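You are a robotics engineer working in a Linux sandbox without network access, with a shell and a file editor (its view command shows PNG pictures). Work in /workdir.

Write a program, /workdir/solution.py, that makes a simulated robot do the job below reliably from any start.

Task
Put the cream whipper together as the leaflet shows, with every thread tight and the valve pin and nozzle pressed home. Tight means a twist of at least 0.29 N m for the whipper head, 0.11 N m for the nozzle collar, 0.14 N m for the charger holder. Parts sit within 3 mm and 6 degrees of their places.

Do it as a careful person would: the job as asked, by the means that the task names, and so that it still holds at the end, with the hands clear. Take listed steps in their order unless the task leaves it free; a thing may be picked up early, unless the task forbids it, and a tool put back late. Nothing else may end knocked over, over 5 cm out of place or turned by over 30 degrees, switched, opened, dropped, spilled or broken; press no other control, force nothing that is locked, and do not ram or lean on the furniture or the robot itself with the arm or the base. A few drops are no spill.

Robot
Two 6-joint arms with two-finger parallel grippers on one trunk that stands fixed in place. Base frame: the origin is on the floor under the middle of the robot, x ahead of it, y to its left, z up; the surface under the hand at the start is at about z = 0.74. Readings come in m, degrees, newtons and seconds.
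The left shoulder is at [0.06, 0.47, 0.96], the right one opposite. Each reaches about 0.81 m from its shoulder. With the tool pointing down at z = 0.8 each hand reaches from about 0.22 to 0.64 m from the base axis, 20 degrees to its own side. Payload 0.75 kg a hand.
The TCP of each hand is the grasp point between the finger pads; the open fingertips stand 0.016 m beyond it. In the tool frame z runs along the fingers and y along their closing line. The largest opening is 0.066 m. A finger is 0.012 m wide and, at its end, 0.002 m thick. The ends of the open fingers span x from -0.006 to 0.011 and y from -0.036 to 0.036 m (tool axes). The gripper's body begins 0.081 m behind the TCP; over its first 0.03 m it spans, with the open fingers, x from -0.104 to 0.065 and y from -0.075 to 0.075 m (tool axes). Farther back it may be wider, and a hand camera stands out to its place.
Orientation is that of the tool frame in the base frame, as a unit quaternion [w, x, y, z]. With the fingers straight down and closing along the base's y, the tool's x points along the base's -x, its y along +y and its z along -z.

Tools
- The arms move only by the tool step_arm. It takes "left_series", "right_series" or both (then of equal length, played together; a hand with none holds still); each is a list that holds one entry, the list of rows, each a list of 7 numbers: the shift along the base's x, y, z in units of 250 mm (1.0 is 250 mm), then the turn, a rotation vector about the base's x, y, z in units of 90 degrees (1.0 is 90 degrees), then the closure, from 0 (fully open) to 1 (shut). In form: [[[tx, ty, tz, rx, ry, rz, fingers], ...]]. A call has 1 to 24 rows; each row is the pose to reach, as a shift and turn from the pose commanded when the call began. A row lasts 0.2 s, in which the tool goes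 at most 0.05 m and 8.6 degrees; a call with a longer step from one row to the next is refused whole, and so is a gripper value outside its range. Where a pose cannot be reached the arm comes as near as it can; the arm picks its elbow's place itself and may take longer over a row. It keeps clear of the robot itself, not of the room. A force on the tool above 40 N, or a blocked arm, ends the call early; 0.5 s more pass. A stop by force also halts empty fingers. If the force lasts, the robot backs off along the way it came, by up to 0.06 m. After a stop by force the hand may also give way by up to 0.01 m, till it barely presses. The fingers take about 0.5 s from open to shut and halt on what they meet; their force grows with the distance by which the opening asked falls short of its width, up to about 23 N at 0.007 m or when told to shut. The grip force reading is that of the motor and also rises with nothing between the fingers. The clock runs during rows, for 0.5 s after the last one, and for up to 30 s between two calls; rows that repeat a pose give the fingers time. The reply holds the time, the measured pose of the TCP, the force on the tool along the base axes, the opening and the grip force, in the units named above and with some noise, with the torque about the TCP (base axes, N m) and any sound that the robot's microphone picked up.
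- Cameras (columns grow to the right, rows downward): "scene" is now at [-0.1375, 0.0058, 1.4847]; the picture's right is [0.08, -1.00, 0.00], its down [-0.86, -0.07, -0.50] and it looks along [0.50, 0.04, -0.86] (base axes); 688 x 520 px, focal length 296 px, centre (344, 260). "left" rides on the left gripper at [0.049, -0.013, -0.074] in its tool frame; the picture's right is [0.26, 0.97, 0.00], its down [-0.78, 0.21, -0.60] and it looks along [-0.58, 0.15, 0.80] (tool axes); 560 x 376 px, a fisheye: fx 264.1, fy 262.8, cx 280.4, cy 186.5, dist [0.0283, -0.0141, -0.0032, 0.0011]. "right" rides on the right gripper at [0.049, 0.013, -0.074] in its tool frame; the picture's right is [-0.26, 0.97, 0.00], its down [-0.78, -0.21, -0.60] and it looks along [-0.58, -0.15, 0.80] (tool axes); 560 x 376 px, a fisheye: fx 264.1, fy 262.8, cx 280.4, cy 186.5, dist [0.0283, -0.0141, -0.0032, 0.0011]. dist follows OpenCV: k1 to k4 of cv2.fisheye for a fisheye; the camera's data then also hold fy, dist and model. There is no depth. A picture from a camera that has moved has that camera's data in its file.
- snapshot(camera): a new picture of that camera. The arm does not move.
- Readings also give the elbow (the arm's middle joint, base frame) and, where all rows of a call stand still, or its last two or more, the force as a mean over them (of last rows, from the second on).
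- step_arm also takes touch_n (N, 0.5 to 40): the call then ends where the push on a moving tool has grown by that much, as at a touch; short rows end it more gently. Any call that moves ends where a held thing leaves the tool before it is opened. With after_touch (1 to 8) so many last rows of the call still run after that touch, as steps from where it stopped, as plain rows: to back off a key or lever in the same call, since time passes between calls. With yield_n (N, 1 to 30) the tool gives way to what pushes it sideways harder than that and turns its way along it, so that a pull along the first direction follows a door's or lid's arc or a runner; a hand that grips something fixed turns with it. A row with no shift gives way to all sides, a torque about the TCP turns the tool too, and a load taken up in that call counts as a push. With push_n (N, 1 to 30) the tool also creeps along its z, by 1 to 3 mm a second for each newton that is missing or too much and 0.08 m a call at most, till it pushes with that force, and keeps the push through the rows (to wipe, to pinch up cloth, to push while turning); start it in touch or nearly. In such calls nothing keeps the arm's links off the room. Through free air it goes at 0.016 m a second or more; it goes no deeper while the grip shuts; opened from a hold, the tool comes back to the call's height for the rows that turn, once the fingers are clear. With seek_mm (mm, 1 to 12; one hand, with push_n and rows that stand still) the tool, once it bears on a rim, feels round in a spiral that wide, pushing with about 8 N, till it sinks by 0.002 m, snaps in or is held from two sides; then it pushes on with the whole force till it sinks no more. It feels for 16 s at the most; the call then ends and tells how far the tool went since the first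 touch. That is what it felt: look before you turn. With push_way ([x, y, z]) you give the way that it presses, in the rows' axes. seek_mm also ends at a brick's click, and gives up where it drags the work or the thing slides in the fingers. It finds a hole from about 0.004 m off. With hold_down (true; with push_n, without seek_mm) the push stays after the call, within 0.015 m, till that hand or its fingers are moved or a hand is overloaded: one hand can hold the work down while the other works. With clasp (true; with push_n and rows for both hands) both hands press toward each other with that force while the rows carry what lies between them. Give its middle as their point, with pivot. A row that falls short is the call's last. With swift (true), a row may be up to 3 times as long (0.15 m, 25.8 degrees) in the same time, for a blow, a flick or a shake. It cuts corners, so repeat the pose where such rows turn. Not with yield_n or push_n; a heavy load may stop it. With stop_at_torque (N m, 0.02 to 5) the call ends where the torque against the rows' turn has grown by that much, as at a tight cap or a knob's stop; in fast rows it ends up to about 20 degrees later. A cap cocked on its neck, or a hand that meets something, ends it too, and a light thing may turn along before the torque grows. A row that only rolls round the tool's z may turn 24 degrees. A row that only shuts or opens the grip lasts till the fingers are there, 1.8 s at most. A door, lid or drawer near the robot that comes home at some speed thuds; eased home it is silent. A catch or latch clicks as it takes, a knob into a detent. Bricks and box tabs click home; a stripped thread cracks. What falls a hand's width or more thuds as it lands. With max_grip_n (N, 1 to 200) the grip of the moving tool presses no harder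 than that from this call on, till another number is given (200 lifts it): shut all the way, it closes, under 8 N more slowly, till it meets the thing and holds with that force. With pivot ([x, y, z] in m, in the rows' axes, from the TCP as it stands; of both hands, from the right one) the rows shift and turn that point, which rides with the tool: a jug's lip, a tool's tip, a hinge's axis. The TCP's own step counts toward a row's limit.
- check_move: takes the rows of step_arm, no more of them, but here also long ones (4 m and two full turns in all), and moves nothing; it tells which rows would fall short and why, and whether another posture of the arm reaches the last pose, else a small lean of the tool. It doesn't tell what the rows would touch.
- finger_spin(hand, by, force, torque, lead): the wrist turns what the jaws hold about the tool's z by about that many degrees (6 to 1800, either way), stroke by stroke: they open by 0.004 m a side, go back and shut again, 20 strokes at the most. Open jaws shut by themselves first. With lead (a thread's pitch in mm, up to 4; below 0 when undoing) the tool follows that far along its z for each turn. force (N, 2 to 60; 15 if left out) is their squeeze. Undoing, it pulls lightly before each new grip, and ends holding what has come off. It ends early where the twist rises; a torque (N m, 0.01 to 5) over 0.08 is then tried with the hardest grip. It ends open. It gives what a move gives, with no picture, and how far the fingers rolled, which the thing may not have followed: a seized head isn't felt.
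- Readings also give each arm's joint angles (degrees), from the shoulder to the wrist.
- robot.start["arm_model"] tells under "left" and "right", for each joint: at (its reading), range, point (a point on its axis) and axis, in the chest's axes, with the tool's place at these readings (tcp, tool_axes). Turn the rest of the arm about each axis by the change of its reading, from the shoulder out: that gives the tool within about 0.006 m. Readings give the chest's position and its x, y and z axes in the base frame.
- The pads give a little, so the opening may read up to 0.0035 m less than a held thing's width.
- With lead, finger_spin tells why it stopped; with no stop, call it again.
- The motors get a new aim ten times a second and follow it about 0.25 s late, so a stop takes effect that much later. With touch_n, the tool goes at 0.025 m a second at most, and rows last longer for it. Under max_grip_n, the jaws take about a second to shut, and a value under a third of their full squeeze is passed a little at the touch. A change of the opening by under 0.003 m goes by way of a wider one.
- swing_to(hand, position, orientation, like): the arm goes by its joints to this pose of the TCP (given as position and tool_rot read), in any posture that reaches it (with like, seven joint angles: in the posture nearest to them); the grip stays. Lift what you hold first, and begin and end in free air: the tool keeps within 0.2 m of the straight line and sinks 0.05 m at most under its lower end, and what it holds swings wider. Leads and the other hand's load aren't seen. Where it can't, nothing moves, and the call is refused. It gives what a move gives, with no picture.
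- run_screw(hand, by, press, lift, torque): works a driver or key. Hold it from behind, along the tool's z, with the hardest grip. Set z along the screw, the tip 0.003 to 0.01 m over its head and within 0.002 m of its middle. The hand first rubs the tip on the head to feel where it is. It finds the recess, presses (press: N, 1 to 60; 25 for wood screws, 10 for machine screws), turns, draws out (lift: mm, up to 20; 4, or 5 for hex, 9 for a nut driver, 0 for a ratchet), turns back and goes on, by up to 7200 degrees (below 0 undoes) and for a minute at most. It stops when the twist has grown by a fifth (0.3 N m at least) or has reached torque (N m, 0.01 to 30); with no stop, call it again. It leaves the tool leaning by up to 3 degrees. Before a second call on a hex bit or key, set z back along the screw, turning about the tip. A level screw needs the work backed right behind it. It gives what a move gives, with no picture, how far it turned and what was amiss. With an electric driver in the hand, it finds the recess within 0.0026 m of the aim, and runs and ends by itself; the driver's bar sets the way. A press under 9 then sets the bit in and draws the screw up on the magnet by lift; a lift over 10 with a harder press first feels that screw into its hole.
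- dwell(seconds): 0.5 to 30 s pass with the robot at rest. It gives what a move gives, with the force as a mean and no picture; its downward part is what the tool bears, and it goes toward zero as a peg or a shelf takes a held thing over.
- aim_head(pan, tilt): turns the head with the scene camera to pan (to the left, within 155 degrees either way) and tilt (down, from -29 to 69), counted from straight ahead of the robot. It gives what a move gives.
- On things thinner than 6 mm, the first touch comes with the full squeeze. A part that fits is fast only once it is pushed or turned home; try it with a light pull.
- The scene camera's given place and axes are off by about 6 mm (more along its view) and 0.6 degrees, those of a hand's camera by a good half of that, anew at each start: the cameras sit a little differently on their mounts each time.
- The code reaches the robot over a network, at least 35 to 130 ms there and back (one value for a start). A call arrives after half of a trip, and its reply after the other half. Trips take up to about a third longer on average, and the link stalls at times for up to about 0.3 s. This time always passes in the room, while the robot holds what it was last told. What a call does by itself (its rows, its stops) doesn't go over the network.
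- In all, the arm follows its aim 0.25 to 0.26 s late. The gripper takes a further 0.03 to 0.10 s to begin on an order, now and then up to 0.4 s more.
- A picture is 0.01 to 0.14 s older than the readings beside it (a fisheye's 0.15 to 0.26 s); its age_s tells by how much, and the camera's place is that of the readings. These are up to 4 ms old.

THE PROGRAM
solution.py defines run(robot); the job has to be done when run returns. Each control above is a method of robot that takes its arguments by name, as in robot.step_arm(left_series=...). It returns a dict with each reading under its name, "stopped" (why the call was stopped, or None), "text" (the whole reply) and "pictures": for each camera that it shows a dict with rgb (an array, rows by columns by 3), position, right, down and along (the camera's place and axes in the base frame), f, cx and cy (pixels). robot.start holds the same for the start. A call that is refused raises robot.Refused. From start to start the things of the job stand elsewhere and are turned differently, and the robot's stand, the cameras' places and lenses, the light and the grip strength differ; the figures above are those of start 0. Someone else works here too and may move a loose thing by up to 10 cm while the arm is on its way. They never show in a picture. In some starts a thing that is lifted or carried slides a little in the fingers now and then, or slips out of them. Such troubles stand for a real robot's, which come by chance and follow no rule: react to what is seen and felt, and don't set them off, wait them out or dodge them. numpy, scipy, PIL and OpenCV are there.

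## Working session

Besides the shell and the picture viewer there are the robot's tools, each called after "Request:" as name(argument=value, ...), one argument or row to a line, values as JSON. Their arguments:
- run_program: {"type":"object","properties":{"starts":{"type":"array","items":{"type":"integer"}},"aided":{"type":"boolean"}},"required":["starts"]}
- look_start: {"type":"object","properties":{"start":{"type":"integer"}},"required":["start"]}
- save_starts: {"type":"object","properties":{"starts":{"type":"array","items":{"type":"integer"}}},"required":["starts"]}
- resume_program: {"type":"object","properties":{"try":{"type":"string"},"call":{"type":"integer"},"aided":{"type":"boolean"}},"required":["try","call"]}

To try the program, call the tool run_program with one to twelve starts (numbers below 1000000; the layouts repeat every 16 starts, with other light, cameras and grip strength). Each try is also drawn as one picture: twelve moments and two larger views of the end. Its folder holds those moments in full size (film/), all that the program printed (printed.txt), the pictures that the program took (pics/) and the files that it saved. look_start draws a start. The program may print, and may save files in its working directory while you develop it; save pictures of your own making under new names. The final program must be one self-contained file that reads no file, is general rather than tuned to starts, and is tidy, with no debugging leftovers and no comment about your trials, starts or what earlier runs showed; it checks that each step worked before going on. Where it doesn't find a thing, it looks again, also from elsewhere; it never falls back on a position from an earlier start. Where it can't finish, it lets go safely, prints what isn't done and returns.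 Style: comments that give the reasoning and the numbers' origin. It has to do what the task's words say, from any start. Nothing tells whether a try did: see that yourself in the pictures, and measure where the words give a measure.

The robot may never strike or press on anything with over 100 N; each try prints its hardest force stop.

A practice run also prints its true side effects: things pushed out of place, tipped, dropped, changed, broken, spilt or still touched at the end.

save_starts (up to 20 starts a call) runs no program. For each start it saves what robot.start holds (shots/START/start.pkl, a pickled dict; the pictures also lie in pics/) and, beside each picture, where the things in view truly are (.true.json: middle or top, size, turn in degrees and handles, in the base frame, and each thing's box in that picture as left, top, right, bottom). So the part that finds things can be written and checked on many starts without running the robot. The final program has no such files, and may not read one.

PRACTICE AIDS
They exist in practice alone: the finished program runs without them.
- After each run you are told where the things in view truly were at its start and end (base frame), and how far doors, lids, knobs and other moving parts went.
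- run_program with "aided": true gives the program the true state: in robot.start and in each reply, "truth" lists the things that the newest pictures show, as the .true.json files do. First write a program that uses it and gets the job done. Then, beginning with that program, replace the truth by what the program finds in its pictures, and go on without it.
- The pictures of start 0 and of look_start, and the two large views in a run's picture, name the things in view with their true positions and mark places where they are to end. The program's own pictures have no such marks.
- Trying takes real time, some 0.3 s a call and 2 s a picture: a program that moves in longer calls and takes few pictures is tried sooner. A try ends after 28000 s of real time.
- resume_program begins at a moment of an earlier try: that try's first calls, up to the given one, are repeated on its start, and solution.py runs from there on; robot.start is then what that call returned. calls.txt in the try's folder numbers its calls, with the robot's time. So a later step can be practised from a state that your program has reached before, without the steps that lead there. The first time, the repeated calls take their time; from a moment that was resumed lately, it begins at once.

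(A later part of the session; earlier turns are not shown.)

Request:
run_program(
  starts=[0,1,2,3,4,5,6,7,8,9,10,11],
  aided=true,
)

```text
start 0: the program ran to its end; ended at 65 s after 32 calls; force stops 0; side effects: none; picture: runs/006_start0/film.png
truly, at the start (base frame, m): whipper bottle middle [0.48, -0.129, 0.816], turned 88.0 degrees; neck gasket middle [0.418, 0.403, 0.744], turned 1.0 degrees; neck sieve middle [0.521, 0.286, 0.76], turned 78.0 degrees; whipper head middle [0.408, 0.238, 0.766], turned -89.0 degrees; valve pin middle [0.385, 0.015, 0.746], turned 5.0 degrees; nozzle collar middle [0.386, 0.087, 0.763], turned -143.0 degrees; piping nozzle middle [0.48, -0.049, 0.755], turned 19.0 degrees; charger holder middle [0.613, 0.21, 0.783], turned -116.0 degrees; cream whipper parts tray middle [0.46, 0.18, 0.749], turned -90.0 degrees; cream whipper leaflet middle [0.704, -0.086, 0.873], turned -98.0 degrees
truly, at the end (base frame, m): whipper bottle middle [0.48, -0.129, 0.816], turned 88.0 degrees; neck gasket middle [0.418, 0.403, 0.744], turned 1.0 degrees; neck sieve middle [0.521, 0.286, 0.76], turned 78.0 degrees; whipper head middle [0.408, 0.238, 0.766], turned -89.0 degrees; valve pin middle [0.385, 0.015, 0.746], turned 5.0 degrees; nozzle collar middle [0.386, 0.087, 0.763], turned -143.0 degrees; piping nozzle middle [0.48, -0.049, 0.755], turned 19.0 degrees; charger holder middle [0.613, 0.21, 0.783], turned -116.0 degrees
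left None [-0.88 -0.63 -0.61  0.42  1.14 -1.02] [ 2.3 -0.2  2.  -2.3 -2.3  1.9]
right None [-1.09 -0.61 -0.23  0.68  0.12 -0.87] [ 3.  -0.2  1.4 -2.4 -1.3  1.5]
[]
left None [-1.02  0.36 -0.23  3.07  1.54 -3.59] [ 4.8  0.5  1.4 -9.2 -5.4  9.2]
left None [ 0.2   0.32 -0.05 -0.22  0.3   0.01] [ 0.3  0.6 -0.9 -0.3  0.1  1. ]
left None [ 0.58  0.89 -0.11 -1.01  0.2  -0.28] [-1.2 -0.1 -0.8  2.4  0.4  1.8]
left None [-0.39  0.04  0.41  1.32 -0.06 -1.08] [ 0.5 -1.1  0.3 -3.4 -0.8  2.1]
left None [-0.18  1.52 -1.87 -0.46  2.73  0.56] [-0.3 -0.9  2.   2.5 -6.8 -2.6]
left None [-0.36 -0.87 -0.37  0.64  1.09 -0.5 ] [ 2.3  0.1  1.6 -3.1 -2.1  2.4]
right None [ 0.35  0.02  0.6  -0.16 -0.47  0.46] [-0.3  1.  -2.  -0.5  0.3 -0.3]
right None [-0.39  1.15 -1.08 -0.11  2.23  0.48] [ 0.5 -0.5  0.7  1.4 -5.4 -2.4]
right None [ 0.09 -0.08  0.34 -0.1   0.2  -0.25] [ 0.7 -0.9  0.5 -0.7  0.4  1.7]
right None [ 0.03  1.49 -1.93 -0.33  2.92  0.7 ] [-1.1 -0.9  2.1  2.1 -7.4 -3. ]
right None [ 0.43 -0.34  0.   -0.75  0.37  0.83] [-0.6 -0.6  1.   1.5 -2.  -1.4]
right None [-1.55 -0.74 -0.54  1.22  0.92 -1.5 ] [ 4.7 -0.1  1.9 -3.1 -1.6  3.3]

start 1: the program ran to its end; ended at 66 s after 33 calls; force stops 0; side effects: none; picture: runs/006_start1/film.png
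truly, at the start (base frame, m): whipper bottle middle [0.341, -0.13, 0.816], turned 74.0 degrees; neck gasket middle [0.368, 0.174, 0.748], turned 97.0 degrees; neck sieve middle [0.458, 0.22, 0.76], turned -56.0 degrees; whipper head middle [0.441, 0.036, 0.766], turned -134.0 degrees; valve pin middle [0.263, 0.008, 0.751], turned 65.0 degrees; nozzle collar middle [0.539, 0.224, 0.76], turned -19.0 degrees; piping nozzle middle [0.479, -0.192, 0.755], turned -83.0 degrees; charger holder middle [0.281, 0.103, 0.783], turned 51.0 degrees; cream whipper parts tray middle [0.41, 0.13, 0.749], turned -90.0 degrees; cream whipper leaflet middle [0.645, -0.07, 0.873], turned -85.0 degrees
truly, at the end (base frame, m): whipper bottle middle [0.341, -0.13, 0.816], turned 74.0 degrees; neck gasket middle [0.368, 0.174, 0.748], turned 97.0 degrees; neck sieve middle [0.458, 0.22, 0.76], turned -56.0 degrees; whipper head middle [0.441, 0.036, 0.766], turned -134.0 degrees; valve pin middle [0.263, 0.008, 0.751], turned 65.0 degrees; nozzle collar middle [0.539, 0.224, 0.76], turned -19.0 degrees; piping nozzle middle [0.479, -0.192, 0.755], turned -83.0 degrees; charger holder middle [0.281, 0.103, 0.783], turned 51.0 degrees
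left None [-1.54 -0.84 -0.69  1.26  1.17 -1.38] [ 4.7  0.1  2.1 -3.3 -4.3  2.9]
right None [-0.73 -0.9  -0.11  0.29  0.5  -0.66] [ 1.7  0.2  1.2 -1.9 -2.4  0.9]
[]
left None [-1.54  0.63 -0.7   0.76  2.65 -0.91] [ 4.7  0.2  2.1 -1.5 -8.6  1.6]
left None [ 0.18 -0.29  0.44  0.12 -0.08 -0.19] [ 0.3  1.4 -1.7 -1.4  1.2  1.5]
left None [ 0.6   0.05  0.93 -1.08 -0.28 -0.1 ] [-1.2  0.9 -2.5  2.6  1.8  1.3]
left None [-0.63  0.21  0.35  1.29  0.45 -1.09] [ 1.3 -1.3  0.4 -3.3 -2.3  2.1]
left None [ 0.06  1.17 -2.   -0.6   2.69  1.07] [-1.2 -0.5  2.2  3.  -6.7 -4. ]
left None [-1.28 -0.83 -0.61  0.87  1.3  -1.01] [ 5.7  0.1  2.  -3.9 -2.7  3.9]
right None [ 0.39  0.4   0.07 -0.5  -0.49  1.2 ] [-0.4  0.5 -1.1  2.7  0.4 -2.4]
right None [-0.59  1.19 -0.84  0.93  1.66 -0.72] [ 1.2 -0.5  0.4 -2.1 -3.8  1. ]
right None [ 0.13 -0.33  0.69 -0.36 -0.33  0.01] [ 0.5 -0.6 -0.1  0.2 -0.1  1. ]
right None [-0.4   1.28 -1.28  0.18  2.25  0.08] [ 0.5 -0.6  1.1  0.4 -5.4 -1.2]
right None [ 0.6  -0.59  0.37 -1.15  0.16  1.11] [-1.2 -0.2  0.4  2.8 -1.5 -2.2]
right None [-1.1  -0.91 -0.14  0.99  0.83 -1.08] [ 3.1  0.2  1.2 -2.3 -1.4  2.1]

start 2: the program ran to its end; ended at 65 s after 33 calls; force stops 0; side effects: none; picture: runs/006_start2/film.png
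truly, at the start (base frame, m): whipper bottle middle [0.453, -0.29, 0.816], turned -126.0 degrees; neck gasket middle [0.42, 0.11, 0.748], turned -90.0 degrees; neck sieve middle [0.518, 0.109, 0.76], turned -111.0 degrees; whipper head middle [0.521, -0.178, 0.762], turned -94.0 degrees; valve pin middle [0.295, 0.031, 0.751], turned -149.0 degrees; nozzle collar middle [0.299, 0.077, 0.76], turned 152.0 degrees; piping nozzle middle [0.328, -0.25, 0.755], turned -131.0 degrees; charger holder middle [0.439, -0.166, 0.783], turned -174.0 degrees; cream whipper parts tray middle [0.46, 0.03, 0.749], turned -90.0 degrees
truly, at the end (base frame, m): whipper bottle middle [0.453, -0.29, 0.816], turned -126.0 degrees; neck gasket middle [0.42, 0.11, 0.748], turned -90.0 degrees; neck sieve middle [0.518, 0.109, 0.76], turned -111.0 degrees; whipper head middle [0.521, -0.178, 0.762], turned -94.0 degrees; valve pin middle [0.295, 0.031, 0.751], turned -149.0 degrees; nozzle collar middle [0.299, 0.077, 0.76], turned 152.0 degrees; piping nozzle middle [0.328, -0.25, 0.755], turned -131.0 degrees; charger holder middle [0.439, -0.166, 0.783], turned -174.0 degrees
left None [-1.62 -0.91 -1.21  0.75  1.5  -1.6 ] [ 5.   0.2  3.  -3.5 -5.3  3.6]
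right None [-0.41 -0.71  0.25  0.06  0.35 -0.42] [ 0.5 -0.1  0.6 -1.2  0.   0.2]
[]
left None [-1.41  0.27 -1.1  -1.53  3.05  1.55] [ 4.2  0.7  2.8  6.1 -9.7 -5.4]
left None [ 0.26 -0.24  0.51 -0.22 -0.17  0.12] [ 0.   1.3 -1.8 -0.3  1.5  0.7]
left None [ 0.62  0.    0.41 -1.28  0.7   0.39] [-1.3 -1.   0.3  3.3 -1.  -0.1]
left None [-0.69 -0.33  0.15  0.82  0.95 -0.78] [ 1.6 -0.6  0.8 -1.7 -3.7  1.2]
left None [-0.11  0.84 -2.25 -1.32  3.07  1.77] [-0.6 -0.1  2.6  5.4 -7.8 -6.1]
left None [-1.51 -0.75 -1.21  1.04  1.85 -1.64] [ 6.6 -0.   3.  -4.5 -4.3  5.7]
right None [ 0.57  0.65  0.2  -0.81 -0.05  0.9 ] [-1.1  0.2 -1.3  1.7 -0.9 -1.6]
right None [-0.63  0.88 -0.08  1.35  0.69 -1.26] [ 1.3 -0.1 -0.9 -3.5 -1.   2.6]
right None [ 0.21  0.    0.8  -0.57 -0.44  0.71] [ 0.2 -1.  -0.3  0.9  0.3 -1. ]
right None [-0.32  1.48 -1.38  0.1   2.08  0.11] [ 0.2 -0.9  1.2  0.7 -5.  -1.3]
right None [ 0.48 -0.06  0.34 -1.05  0.08  0.99] [-0.8 -0.9  0.4  2.5 -1.2 -1.8]
right None [-0.42 -0.59  0.07  0.57  0.42 -0.35] [ 0.6 -0.2  0.9 -0.9 -0.2 -0. ]

start 3: the program ran to its end; ended at 67 s after 33 calls; force stops 0; side effects: none; picture: runs/006_start3/film.png
truly, at the start (base frame, m): whipper bottle middle [0.311, -0.193, 0.816], turned 59.0 degrees; neck gasket middle [0.43, -0.039, 0.748], turned 94.0 degrees; neck sieve middle [0.36, 0.099, 0.76], turned -112.0 degrees; whipper head middle [0.434, -0.238, 0.762], turned -94.0 degrees; valve pin middle [0.587, 0.055, 0.751], turned -45.0 degrees; nozzle collar middle [0.52, 0.21, 0.76], turned -7.0 degrees; piping nozzle middle [0.436, 0.091, 0.759], turned 125.0 degrees; charger holder middle [0.308, 0.177, 0.783], turned 145.0 degrees; cream whipper parts tray middle [0.41, 0.03, 0.749], turned -90.0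 degrees; cream whipper leaflet middle [0.665, -0.228, 0.873], turned -89.0 degrees
truly, at the end (base frame, m): whipper bottle middle [0.311, -0.193, 0.816], turned 59.0 degrees; neck gasket middle [0.43, -0.039, 0.748], turned 94.0 degrees; neck sieve middle [0.36, 0.099, 0.76], turned -112.0 degrees; whipper head middle [0.434, -0.238, 0.762], turned -94.0 degrees; valve pin middle [0.587, 0.055, 0.751], turned -45.0 degrees; nozzle collar middle [0.52, 0.21, 0.76], turned -7.0 degrees; piping nozzle middle [0.436, 0.091, 0.759], turned 125.0 degrees; charger holder middle [0.308, 0.177, 0.783], turned 145.0 degrees
left None [-0.71 -0.77 -0.68  0.42  1.07 -0.63] [ 1.6 -0.   2.1 -2.3 -2.1  0.8]
right None [-1.2  -0.47 -0.61  0.27  0.99 -1.39] [ 3.4 -0.4  2.  -1.9 -1.8  3. ]
[]
left None [-1.25  0.91 -0.96 -0.57  2.75  0.53] [ 3.6 -0.2  2.6  2.9 -8.9 -2.5]
left None [ 0.6   0.19  0.21 -0.36  0.09  0.63] [-1.2  0.8 -1.3  0.2  0.7 -0.8]
left None [ 0.18  0.66 -0.38 -0.85  0.66  0.56] [-1.7  0.1 -0.4  3.8 -0.9 -0.6]
left None [-0.38 -0.14  0.56  1.04  0.37 -0.47] [ 0.4 -0.8  0.1 -2.5 -2.1  0.3]
left None [-0.04  1.59 -2.15 -0.56  2.66  1.41] [-0.8 -1.   2.5  2.9 -6.6 -5. ]
left None [-0.66 -0.5  -0.86  0.87  1.22 -0.58] [ 3.4 -0.4  2.4 -3.9 -2.5  2.7]
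right None [-0.    0.27  1.1  -0.42 -1.32  0.43] [ 1.   0.6 -2.8  0.4  2.8 -0.2]
right None [-0.59  1.26 -1.17  1.03  1.94 -0.25] [ 1.2 -0.6  0.9 -2.4 -4.6 -0.3]
right None [ 0.24  0.08  0.34 -0.53 -0.34  0.3 ] [ 0.1 -1.1  0.5  0.8 -0.   0.1]
right None [ 0.08  1.47 -1.59 -0.08  2.32  0.56] [-1.3 -0.9  1.6  1.3 -5.6 -2.6]
right None [ 0.68 -0.11  0.07 -1.3   0.2   1.26] [-1.5 -0.9  0.9  3.3 -1.6 -2.6]
right None [-0.9  -0.71 -0.37  0.71  0.83 -0.71] [ 2.3 -0.1  1.6 -1.4 -1.4  1. ]

start 4: the program ran to its end; ended at 65 s after 33 calls; force stops 0; side effects: none; picture: runs/006_start4/film.png
truly, at the start (base frame, m): whipper bottle middle [0.467, -0.193, 0.816], turned 86.0 degrees; neck gasket middle [0.356, 0.18, 0.748], turned 170.0 degrees; neck sieve middle [0.499, -0.057, 0.756], turned 41.0 degrees; whipper head middle [0.339, -0.043, 0.762], turned 108.0 degrees; valve pin middle [0.309, 0.018, 0.751], turned -54.0 degrees; nozzle collar middle [0.432, 0.319, 0.76], turned 149.0 degrees; piping nozzle middle [0.428, 0.197, 0.759], turned 180.0 degrees; charger holder middle [0.459, -0.126, 0.783], turned 147.0 degrees; cream whipper parts tray middle [0.417, 0.134, 0.749], turned -91.0 degrees; cream whipper leaflet middle [0.665, -0.061, 0.873], turned -93.0 degrees
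truly, at the end (base frame, m): whipper bottle middle [0.467, -0.193, 0.816], turned 86.0 degrees; neck gasket middle [0.356, 0.18, 0.748], turned 170.0 degrees; neck sieve middle [0.499, -0.057, 0.756], turned 41.0 degrees; whipper head middle [0.339, -0.043, 0.762], turned 108.0 degrees; valve pin middle [0.309, 0.018, 0.751], turned -54.0 degrees; nozzle collar middle [0.432, 0.319, 0.76], turned 149.0 degrees; piping nozzle middle [0.428, 0.197, 0.759], turned 180.0 degrees; charger holder middle [0.459, -0.126, 0.783], turned 147.0 degrees
left None [-1.28 -0.72 -0.69  0.91  0.8  -1.05] [ 3.7 -0.1  2.1 -3.  -3.3  2. ]
right None [-0.28 -0.51 -0.32  0.88  0.67 -0.07] [ 0.  -0.4  1.5 -2.  -1.  -0.8]
[]
left None [-1.32  0.57 -0.93  0.95  3.08 -0.85] [ 3.9  0.3  2.5 -2.2 -9.8  1.4]
left None [-0.13 -0.23  0.09  0.36  0.1  -0.61] [ 1.5  1.3 -1.1 -2.2  0.7  2.7]
left None [ 0.62  0.12  0.5  -0.8   0.08 -0.33] [-1.3  0.9 -1.8  1.7  0.8  1.9]
left None [-0.56 -0.01  0.01  0.93  0.53 -0.75] [ 1.1 -1.   1.  -2.1 -2.5  1.2]
left None [-0.15  1.4  -1.99 -0.43  2.87  0.86] [-0.5 -0.8  2.2  2.4 -7.2 -3.5]
left None [-1.16 -0.68 -0.73  0.84  1.25 -1.09] [ 5.3 -0.1  2.2 -3.8 -2.6  4.1]
right None [ 0.55  0.2  -0.08 -0.36  0.02  1.32] [-1.1  0.7 -0.9  2.2 -1.1 -2.8]
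right None [-0.57  1.28 -1.03  0.45  2.   -0.15] [ 1.1 -0.6  0.7 -0.5 -4.7 -0.6]
right None [ 0.24 -0.35  0.74 -0.29 -0.35  0.43] [ 0.1 -0.5 -0.2 -0.  -0.  -0.2]
right None [-0.18  1.62 -2.07 -0.46  2.82  0.53] [-0.3 -1.1  2.3  2.5 -7.  -2.5]
right None [ 0.51 -0.35  0.29 -0.74  0.26  0.64] [-0.9 -0.5  0.5  1.5 -1.7 -0.8]
right None [-1.4  -0.95 -0.29  1.    0.96 -1.5 ] [ 4.2  0.2  1.5 -2.3 -1.7  3.3]

start 5: the program ran to its end; ended at 64 s after 33 calls; force stops 0; side effects: none; picture: runs/006_start5/film.png
truly, at the start (base frame, m): whipper bottle middle [0.438, -0.112, 0.816], turned 180.0 degrees; neck gasket middle [0.37, 0.21, 0.748], turned -90.0 degrees; neck sieve middle [0.294, 0.31, 0.756], turned -98.0 degrees; whipper head middle [0.444, 0.079, 0.766], turned 17.0 degrees; valve pin middle [0.451, -0.18, 0.751], turned 107.0 degrees; nozzle collar middle [0.346, -0.149, 0.76], turned 161.0 degrees; piping nozzle middle [0.479, 0.009, 0.759], turned 71.0 degrees; charger holder middle [0.519, 0.241, 0.783], turned -92.0 degrees; cream whipper parts tray middle [0.41, 0.13, 0.749], turned -90.0 degrees; cream whipper leaflet middle [0.636, -0.044, 0.873], turned -93.0 degrees
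truly, at the end (base frame, m): whipper bottle middle [0.438, -0.112, 0.816], turned 180.0 degrees; neck gasket middle [0.37, 0.21, 0.748], turned -90.0 degrees; neck sieve middle [0.294, 0.31, 0.756], turned -98.0 degrees; whipper head middle [0.444, 0.079, 0.766], turned 17.0 degrees; nozzle collar middle [0.346, -0.149, 0.76], turned 161.0 degrees; piping nozzle middle [0.479, 0.009, 0.759], turned 71.0 degrees; charger holder middle [0.519, 0.241, 0.783], turned -92.0 degrees
left None [-1.15 -0.67 -0.28  0.45  0.85 -1.15] [ 3.3 -0.1  1.5 -2.5 -3.4  2.3]
right None [-0.86 -0.67 -0.38  0.97  0.42 -1.04] [ 2.2 -0.1  1.6 -2.3 -2.2  2. ]
[]
left None [-1.31  0.51 -0.41  0.64  2.52 -1.24] [ 3.8  0.3  1.7 -1.1 -8.2  2.5]
left None [-0.04 -0.13  0.28  0.28 -0.07 -0.33] [ 1.2  1.2 -1.4 -1.9  1.2  2. ]
left None [ 0.51  0.08  1.03 -0.96 -0.41 -0.1 ] [-0.9  0.9 -2.7  2.2  2.2  1.3]
left None [-0.66 -0.22  0.97  1.18 -0.06 -1.08] [ 1.4 -0.7 -0.6 -2.9 -0.8  2.1]
left None [-0.12  1.24 -1.42 -0.26  2.04  0.52] [-0.6 -0.6  1.3  1.9 -4.8 -2.5]
left None [-1.09 -0.85 -0.27  0.79  1.05 -1.1 ] [ 5.   0.1  1.4 -3.6 -2.   4.1]
right None [ 0.12  0.42  0.11  0.51 -0.28  0.3 ] [ 0.5  0.5 -1.2 -0.7 -0.2  0.1]
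right None [-0.51  1.25 -0.77  0.64  1.85  0.03] [ 0.9 -0.6  0.2 -1.1 -4.3 -1.1]
right None [ 0.15 -0.2   0.51 -0.3  -0.23  0.32] [ 0.4 -0.7  0.2 -0.  -0.3  0.1]
right None [-0.02  1.44 -1.49 -0.3   2.23  0.32] [-0.9 -0.8  1.4  2.  -5.4 -1.9]
right None [ 0.51 -0.46  0.4  -0.83 -0.07  0.83] [-0.9 -0.4  0.4  1.8 -0.8 -1.4]
right None [-0.86 -0.82 -0.5   0.98  0.86 -0.77] [ 2.2  0.   1.8 -2.3 -1.5  1.2]

start 6: the program ran to its end; ended at 64 s after 32 calls; force stops 0; side effects: none; picture: runs/006_start6/film.png
truly, at the start (base frame, m): whipper bottle middle [0.335, -0.122, 0.816], turned 12.0 degrees; neck gasket middle [0.44, 0.277, 0.748], turned 146.0 degrees; neck sieve middle [0.628, 0.253, 0.756], turned -177.0 degrees; whipper head middle [0.442, -0.08, 0.762], turned -13.0 degrees; valve pin middle [0.468, -0.14, 0.751], turned 4.0 degrees; nozzle collar middle [0.544, -0.061, 0.76], turned 75.0 degrees; piping nozzle middle [0.499, 0.177, 0.759], turned 38.0 degrees; charger holder middle [0.433, 0.364, 0.783], turned -95.0 degrees; cream whipper parts tray middle [0.46, 0.18, 0.749], turned -90.0 degrees
truly, at the end (base frame, m): whipper bottle middle [0.335, -0.122, 0.816], turned 12.0 degrees; neck gasket middle [0.44, 0.277, 0.748], turned 146.0 degrees; neck sieve middle [0.628, 0.253, 0.756], turned -177.0 degrees; whipper head middle [0.442, -0.08, 0.762], turned -13.0 degrees; nozzle collar middle [0.544, -0.061, 0.76], turned 75.0 degrees; piping nozzle middle [0.499, 0.177, 0.759], turned 38.0 degrees; charger holder middle [0.433, 0.364, 0.783], turned -95.0 degrees
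left None [-1.19 -0.26 -0.97  1.2   0.87 -0.87] [ 3.4 -0.7  2.6 -3.  -3.5  1.5]
right None [-0.84 -0.55 -0.35  0.35  0.62 -0.74] [ 2.1 -0.3  1.6 -2.1 -2.8  1.1]
[]
left None [-1.25  0.44 -0.83  3.57  2.38 -4.02] [  5.6   0.4   2.3 -10.9  -7.8  10.5]
left None [-0.02 -0.1   0.32  0.41 -0.12 -0.38] [ 1.1  1.1 -1.5 -2.4  1.4  2.1]
left None [ 0.55  0.11  0.91 -0.6  -0.4   0.01] [-1.1  0.9 -2.5  1.   2.1  1. ]
left None [-0.6  -0.18  0.74  1.42 -0.35 -1.57] [ 1.2 -0.8 -0.2 -3.7  0.   3.5]
left None [-0.04  1.56 -2.04 -0.43  3.08  0.66] [-0.9 -1.   2.3  2.4 -7.8 -2.9]
left None [-1.29 -0.85 -0.35  1.03  0.92 -1.19] [ 5.8  0.1  1.6 -4.4 -1.6  4.4]
right None [ 0.07 -0.19  0.49  0.6  -0.14 -0.55] [ 0.7  1.2 -1.8 -3.  -0.6  2.6]
right None [-0.51  1.09 -0.91  0.07  1.97  0.  ] [ 0.9 -0.4  0.5  0.8 -4.6 -1. ]
right None [ 0.11 -0.3   0.62 -0.06  0.26  0.  ] [ 0.6 -0.6 -0.  -0.8  0.3  1. ]
right None [ 0.    1.38 -1.67 -0.34  2.61  0.47] [-1.  -0.8  1.7  2.1 -6.5 -2.3]
right None [ 0.67 -0.63  0.52 -1.01  0.06  0.8 ] [-1.5 -0.2  0.2  2.4 -1.2 -1.3]
right None [-1.11 -0.75 -0.42  0.89  0.84 -1.22] [ 3.1 -0.   1.7 -2.  -1.4  2.5]

start 7: the program ran to its end; ended at 68 s after 33 calls; force stops 0; side effects: none; picture: runs/006_start7/film.png
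truly, at the start (base frame, m): whipper bottle middle [0.316, -0.14, 0.816], turned -7.0 degrees; neck gasket middle [0.29, 0.281, 0.744], turned 24.0 degrees; neck sieve middle [0.308, 0.116, 0.76], turned 172.0 degrees; whipper head middle [0.436, -0.113, 0.762], turned -43.0 degrees; valve pin middle [0.297, -0.063, 0.751], turned 145.0 degrees; nozzle collar middle [0.502, 0.145, 0.76], turned -128.0 degrees; piping nozzle middle [0.364, -0.07, 0.755], turned -19.0 degrees; charger holder middle [0.379, 0.273, 0.783], turned -11.0 degrees; cream whipper parts tray middle [0.36, 0.08, 0.749], turned -90.0 degrees; cream whipper leaflet middle [0.614, -0.146, 0.873], turned -85.0 degrees
truly, at the end (base frame, m): whipper bottle middle [0.316, -0.14, 0.816], turned -7.0 degrees; neck gasket middle [0.29, 0.281, 0.744], turned 24.0 degrees; neck sieve middle [0.308, 0.116, 0.76], turned 172.0 degrees; whipper head middle [0.436, -0.113, 0.762], turned -43.0 degrees; valve pin middle [0.297, -0.063, 0.751], turned 145.0 degrees; nozzle collar middle [0.502, 0.145, 0.76], turned -128.0 degrees; piping nozzle middle [0.364, -0.07, 0.755], turned -19.0 degrees; charger holder middle [0.379, 0.273, 0.783], turned -11.0 degrees
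left None [-0.56 -0.85 -0.56  0.6   1.39 -0.57] [ 1.1  0.1  1.9 -2.9 -3.   0.6]
right None [-1.09 -1.05  0.16  0.59  0.3  -1.22] [ 3.   0.3  0.7 -2.1 -1.9  2.5]
[]
left None [-0.75  0.57 -0.55 -0.06  2.23  0.17] [ 1.8  0.3  1.9  1.2 -7.4 -1.5]
left None [ 0.28  0.15 -0.75 -0.31  0.86 -0.11] [-0.1  0.8  0.2  0.  -1.4  1.3]
left None [ 0.37  1.15 -1.43 -0.76  1.3  -0.01] [-2.4 -0.5  1.3  3.5 -2.7  1. ]
left None [-0.66  0.38  0.3   0.93  0.34 -0.6 ] [ 1.5 -1.5  0.5 -2.1 -2.   0.7]
left None [ 0.18  1.61 -2.53 -0.21  2.89  1.47] [-1.7 -1.1  3.1  1.7 -7.3 -5.2]
left None [-0.66 -0.51 -0.98  0.8   0.92 -0.4 ] [ 3.4 -0.3  2.6 -3.7 -3.6  2.1]
right None [ 0.64  0.55  0.68  0.15 -1.25  0.8 ] [-1.4  0.3 -2.1  0.5  2.6 -1.3]
right None [-0.55  1.18 -0.73  0.82  1.58 -0.21] [ 1.  -0.5  0.2 -1.7 -3.5 -0.4]
right None [ 0.02 -0.23  0.4  -0.    0.15 -0.22] [ 0.9 -0.7  0.4 -1.  -1.4  1.6]
right None [-0.21  1.5  -1.68 -0.22  2.36  0.16] [-0.2 -0.9  1.7  1.7 -5.7 -1.5]
right None [ 0.51 -0.82  0.84 -0.98 -0.23  0.9 ] [-0.9  0.  -0.4  2.3 -0.4 -1.6]
right None [-0.96 -0.81 -0.35  1.02  1.06 -0.97] [ 2.5  0.   1.6 -2.4 -2.   1.8]

start 8: the program ran to its end; ended at 66 s after 33 calls; force stops 0; side effects: none; picture: runs/006_start8/film.png
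truly, at the start (base frame, m): whipper bottle middle [0.363, -0.199, 0.816], turned 92.0 degrees; neck gasket middle [0.517, 0.265, 0.744], turned -133.0 degrees; neck sieve middle [0.342, 0.265, 0.756], turned 106.0 degrees; whipper head middle [0.515, -0.009, 0.766], turned -62.0 degrees; valve pin middle [0.356, -0.112, 0.751], turned -158.0 degrees; nozzle collar middle [0.446, -0.234, 0.76], turned 47.0 degrees; piping nozzle middle [0.399, -0.012, 0.759], turned -23.0 degrees; charger holder middle [0.52, -0.107, 0.783], turned 166.0 degrees; cream whipper parts tray middle [0.46, 0.08, 0.749], turned -90.0 degrees; cream whipper leaflet middle [0.703, -0.225, 0.873], turned -95.0 degrees
truly, at the end (base frame, m): whipper bottle middle [0.363, -0.199, 0.816], turned 92.0 degrees; neck gasket middle [0.517, 0.265, 0.744], turned -133.0 degrees; neck sieve middle [0.342, 0.265, 0.756], turned 106.0 degrees; whipper head middle [0.515, -0.009, 0.766], turned -62.0 degrees; valve pin middle [0.356, -0.112, 0.751], turned -158.0 degrees; nozzle collar middle [0.446, -0.234, 0.76], turned 47.0 degrees; piping nozzle middle [0.399, -0.012, 0.759], turned -23.0 degrees; charger holder middle [0.52, -0.107, 0.783], turned 166.0 degrees
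left None [-1.87 -0.58 -0.24  0.58  0.56 -1.85] [ 5.9 -0.3  1.4 -2.9 -2.6  4.3]
right None [-1.27 -0.25 -0.96  0.98  1.06 -1.02] [ 3.7 -0.7  2.5 -2.3 -2.   1.9]
[]
left None [-1.16  0.43 -0.86 -0.78  2.99  0.4 ] [ 3.3  0.4  2.4  3.6 -9.6 -2.2]
left None [ 0.04 -0.17  0.49  0.2   0.01 -0.35] [ 0.8  1.2 -1.8 -1.7  1.   2. ]
left None [ 0.52  0.05  0.75 -0.94 -0.02  0.1 ] [-0.9  0.9 -2.2  2.1  1.   0.7]
left None [-0.48 -0.26  0.07  0.6   1.03 -0.39] [ 0.8 -0.7  0.9 -1.  -3.9  0.1]
left None [ 0.11  1.03 -1.59 -1.22  2.28  1.49] [-1.4 -0.3  1.6  5.1 -5.5 -5.2]
left None [-0.92 -0.72 -0.84  0.69  1.52 -0.8 ] [ 4.4 -0.1  2.4 -3.3 -3.3  3.3]
right None [ 0.05  0.23 -0.02 -0.44 -0.24  0.25] [ 0.8  0.7 -1.   0.5 -0.3  0.3]
right None [-0.75  0.91 -0.79  1.25  1.79 -1.2 ] [ 1.8 -0.2  0.3 -3.2 -4.1  2.4]
right None [ 0.1  -0.37  0.49 -0.17  0.31 -0.09] [ 0.6 -0.5  0.2 -0.4  0.1  1.2]
right None [-0.26  1.49 -1.85 -0.01  2.55  0.18] [-0.  -0.9  2.   1.  -6.3 -1.5]
right None [ 0.32 -0.25  0.18 -0.68  0.36  0.49] [-0.2 -0.7  0.7  1.3 -2.  -0.4]
right None [-0.89 -0.66 -0.43  0.9   0.77 -0.78] [ 2.3 -0.1  1.7 -2.  -1.2  1.2]

start 9: the program ran to its end; ended at 64 s after 33 calls; force stops 0; side effects: none; picture: runs/006_start9/film.png
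truly, at the start (base frame, m): whipper bottle middle [0.44, -0.109, 0.816], turned 158.0 degrees; neck gasket middle [0.37, 0.21, 0.748], turned -90.0 degrees; neck sieve middle [0.545, 0.302, 0.756], turned 174.0 degrees; whipper head middle [0.454, 0.073, 0.766], turned -169.0 degrees; valve pin middle [0.564, 0.167, 0.751], turned 99.0 degrees; nozzle collar middle [0.263, -0.107, 0.76], turned -176.0 degrees; piping nozzle middle [0.305, -0.087, 0.755], turned 93.0 degrees; charger holder middle [0.311, -0.137, 0.783], turned 103.0 degrees; cream whipper parts tray middle [0.41, 0.13, 0.749], turned -90.0 degrees; cream whipper leaflet middle [0.644, -0.138, 0.873], turned -86.0 degrees
truly, at the end (base frame, m): whipper bottle middle [0.44, -0.109, 0.816], turned 158.0 degrees; neck gasket middle [0.37, 0.21, 0.748], turned -90.0 degrees; neck sieve middle [0.545, 0.302, 0.756], turned 174.0 degrees; whipper head middle [0.454, 0.073, 0.766], turned -169.0 degrees; valve pin middle [0.564, 0.167, 0.751], turned 99.0 degrees; nozzle collar middle [0.263, -0.107, 0.76], turned -176.0 degrees; piping nozzle middle [0.305, -0.087, 0.755], turned 93.0 degrees; charger holder middle [0.311, -0.137, 0.783], turned 103.0 degrees
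left None [-1.75 -0.65 -0.47  0.59  0.73 -1.52] [ 5.5 -0.2  1.8 -3.  -3.1  3.3]
right None [-0.52 -0.76 -0.4   0.4   0.76 -0.66] [ 0.9 -0.   1.6 -2.3 -3.2  0.9]
[]
left None [-1.12  0.59 -0.58  0.57  2.42 -0.79] [ 3.1  0.2  1.9 -0.9 -7.9  1.3]
left None [ 0.29  0.13 -0.02 -0.3   0.13  0.22] [-0.1  0.8 -1.   0.   0.6  0.4]
left None [ 0.4   0.45  0.11 -0.94 -0.01 -0.3 ] [-0.5  0.4 -1.2  2.1  1.   1.9]
left None [-0.56  0.15  0.58  1.12 -0.06 -0.57] [ 1.1 -1.2  0.1 -2.7 -0.8  0.6]
left None [-0.1   1.45 -1.8  -0.39  2.5   0.51] [-0.6 -0.9  1.9  2.3 -6.1 -2.5]
left None [-0.96 -0.6  -0.36  0.59  0.95 -1.05] [ 4.6 -0.2  1.6 -3.  -1.7  4. ]
right None [ 0.38  0.06  0.11 -0.22 -0.18  1.09] [-0.4  0.9 -1.2  1.7 -0.5 -2.1]
right None [-0.59  1.09 -0.9   0.59  1.97 -0.34] [ 1.2 -0.4  0.4 -1.  -4.6 -0. ]
right None [ 0.33 -0.28  0.5  -0.42 -0.2   0.31] [-0.2 -0.6  0.2  0.4 -0.4  0.1]
right None [-0.02  1.51 -1.87 -0.34  2.74  0.75] [-0.9 -0.9  2.   2.1 -6.8 -3.1]
right None [ 0.58 -0.34  0.05 -0.93  0.41  0.78] [-1.1 -0.6  0.9  2.1 -2.2 -1.2]
right None [-0.96 -0.71 -0.24  1.01  0.73 -0.95] [ 2.6 -0.1  1.4 -2.4 -1.1  1.7]

start 10: the program ran to its end; ended at 65 s after 32 calls; force stops 0; side effects: none; picture: runs/006_start10/film.png
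truly, at the start (base frame, m): whipper bottle middle [0.43, -0.15, 0.816], turned 11.0 degrees; neck gasket middle [0.504, 0.249, 0.748], turned 83.0 degrees; neck sieve middle [0.309, 0.319, 0.756], turned 36.0 degrees; whipper head middle [0.488, 0.105, 0.766], turned -90.0 degrees; valve pin middle [0.587, 0.188, 0.751], turned 115.0 degrees; nozzle collar middle [0.423, 0.073, 0.763], turned -17.0 degrees; piping nozzle middle [0.625, 0.192, 0.755], turned -132.0 degrees; charger holder middle [0.54, 0.004, 0.783], turned 58.0 degrees; cream whipper parts tray middle [0.46, 0.18, 0.749], turned -90.0 degrees; cream whipper leaflet middle [0.69, -0.15, 0.873], turned -86.0 degrees
truly, at the end (base frame, m): whipper bottle middle [0.43, -0.15, 0.816], turned 11.0 degrees; neck gasket middle [0.504, 0.249, 0.748], turned 83.0 degrees; neck sieve middle [0.309, 0.319, 0.756], turned 36.0 degrees; whipper head middle [0.488, 0.105, 0.766], turned -90.0 degrees; valve pin middle [0.587, 0.188, 0.751], turned 115.0 degrees; nozzle collar middle [0.423, 0.073, 0.763], turned -17.0 degrees; piping nozzle middle [0.625, 0.192, 0.755], turned -132.0 degrees; charger holder middle [0.54, 0.004, 0.783], turned 58.0 degrees
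left None [-0.86 -0.94 -0.29  0.62  0.27 -0.88] [ 2.2  0.2  1.5 -2.  -1.8  1.5]
right None [-1.22 -0.61 -1.    0.81  0.88 -1.34] [ 3.5 -0.2  2.6 -3.7 -3.5  2.8]
[]
left None [-1.1   0.37 -0.19  2.97  1.3  -3.43] [ 5.1  0.5  1.3 -8.9 -4.7  8.8]
left None [ 0.11  0.1   0.25 -0.11 -0.2   0.09] [ 0.6  0.9 -1.4 -0.6  1.6  0.8]
left None [ 0.59  0.79  0.05 -1.    0.17 -0.19] [-1.2 -0.  -1.1  2.3  0.5  1.5]
left None [-0.5  -0.14  0.85  0.77 -0.48 -0.66] [ 0.9 -0.8 -0.4 -1.6  0.4  0.9]
left None [-0.23  1.53 -1.7   0.08  2.54 -0.01] [-0.1 -1.   1.7  0.7 -6.3 -1. ]
left None [-0.41 -0.76 -0.25  0.42  0.77 -0.46] [ 2.5 -0.   1.4 -2.4 -1.2  2.3]
right None [ 0.02  0.02 -0.08  0.73 -0.23 -0.51] [ 0.9  1.  -0.9 -3.4 -0.3  2.5]
right None [-0.67  1.05 -1.31  0.16  2.58  0.04] [ 1.5 -0.4  1.1  0.5 -6.4 -1.1]
right None [ 0.1  -0.29  0.29  0.06  0.4  -0.33] [ 0.6 -0.6  0.5 -1.2 -0.1  1.9]
right None [-0.04  1.73 -2.71 -0.47  3.52  0.89] [-0.8 -1.2  3.4  2.6 -9.1 -3.5]
right None [ 0.38 -0.65  0.07 -0.86  0.3   0.8 ] [-0.4 -0.2  0.9  1.9 -1.9 -1.3]
right None [-1.18 -0.98 -0.58  1.22  1.28 -1.04] [ 3.4  0.3  1.9 -3.1 -2.7  2. ]

start 11: the program ran to its end; ended at 64 s after 33 calls; force stops 0; side effects: none; picture: runs/006_start11/film.png
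truly, at the start (base frame, m): whipper bottle middle [0.442, -0.071, 0.816], turned 127.0 degrees; neck gasket middle [0.537, 0.313, 0.744], turned 143.0 degrees; neck sieve middle [0.537, -0.079, 0.756], turned 9.0 degrees; whipper head middle [0.495, 0.124, 0.766], turned -172.0 degrees; valve pin middle [0.337, 0.221, 0.746], turned -91.0 degrees; nozzle collar middle [0.474, -0.244, 0.76], turned -17.0 degrees; piping nozzle middle [0.305, 0.298, 0.755], turned -66.0 degrees; charger holder middle [0.35, -0.056, 0.783], turned 16.0 degrees; cream whipper parts tray middle [0.46, 0.13, 0.749], turned -90.0 degrees
truly, at the end (base frame, m): whipper bottle middle [0.442, -0.071, 0.816], turned 127.0 degrees; neck gasket middle [0.537, 0.313, 0.744], turned 143.0 degrees; neck sieve middle [0.537, -0.079, 0.756], turned 9.0 degrees; whipper head middle [0.495, 0.124, 0.766], turned -172.0 degrees; valve pin middle [0.337, 0.221, 0.746], turned -91.0 degrees; nozzle collar middle [0.474, -0.244, 0.76], turned -17.0 degrees; piping nozzle middle [0.305, 0.298, 0.755], turned -66.0 degrees; charger holder middle [0.35, -0.056, 0.783], turned 16.0 degrees
left None [-0.01 -0.28 -0.54  0.69  0.3   0.1 ] [-1.  -0.6  1.9 -1.3 -1.8 -1.3]
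right None [-1.13 -0.74 -0.85  1.21  1.   -1.01] [ 3.2 -0.1  2.4 -3.1 -3.9  1.9]
[]
left None [-0.86  0.27  0.04  1.35  1.8  -1.85] [ 4.2  0.7  0.9 -3.5 -6.1  4.3]
left None [ 0.21  0.27  0.26 -0.2   0.13  0.16] [ 0.2  0.7 -1.4 -0.3  0.6  0.5]
left None [ 0.49  0.53  0.45 -0.78  0.15 -0.07] [-0.8  0.3 -1.7  1.6  0.6  1.2]
left None [-0.52 -0.04  1.21  1.03 -0.83 -1.12] [ 0.9 -0.9 -1.  -2.4  1.4  2.2]
left None [-0.03  1.17 -1.17 -0.59  2.15  0.38] [-0.9 -0.5  0.9  3.  -5.1 -2.1]
left None [-0.61 -1.21  0.33  0.55  0.41 -0.61] [ 3.3  0.6  0.5 -2.8 -0.2  2.7]
right None [-0.01 -0.13  0.23  1.44 -0.56 -1.42] [ 1.   1.2 -1.4 -5.8  0.6  5.1]
right None [-0.55  0.9  -1.25  0.1   2.77  0.42] [ 1.  -0.2  1.   0.7 -6.9 -2.2]
right None [ 0.28 -0.43  0.29 -0.01  0.55 -0.08] [-0.  -0.4  0.5 -1.  -0.6  1.2]
right None [-0.02  1.5  -2.19 -0.45  2.82  0.62] [-0.9 -0.9  2.5  2.5 -7.1 -2.8]
right None [ 0.47 -0.86  0.51 -0.58 -0.26  0.55] [-0.7  0.1  0.2  0.9 -0.3 -0.6]
right None [-0.93 -0.75 -0.78  1.1   1.22 -0.78] [ 2.4 -0.   2.3 -2.7 -2.5  1.2]
```

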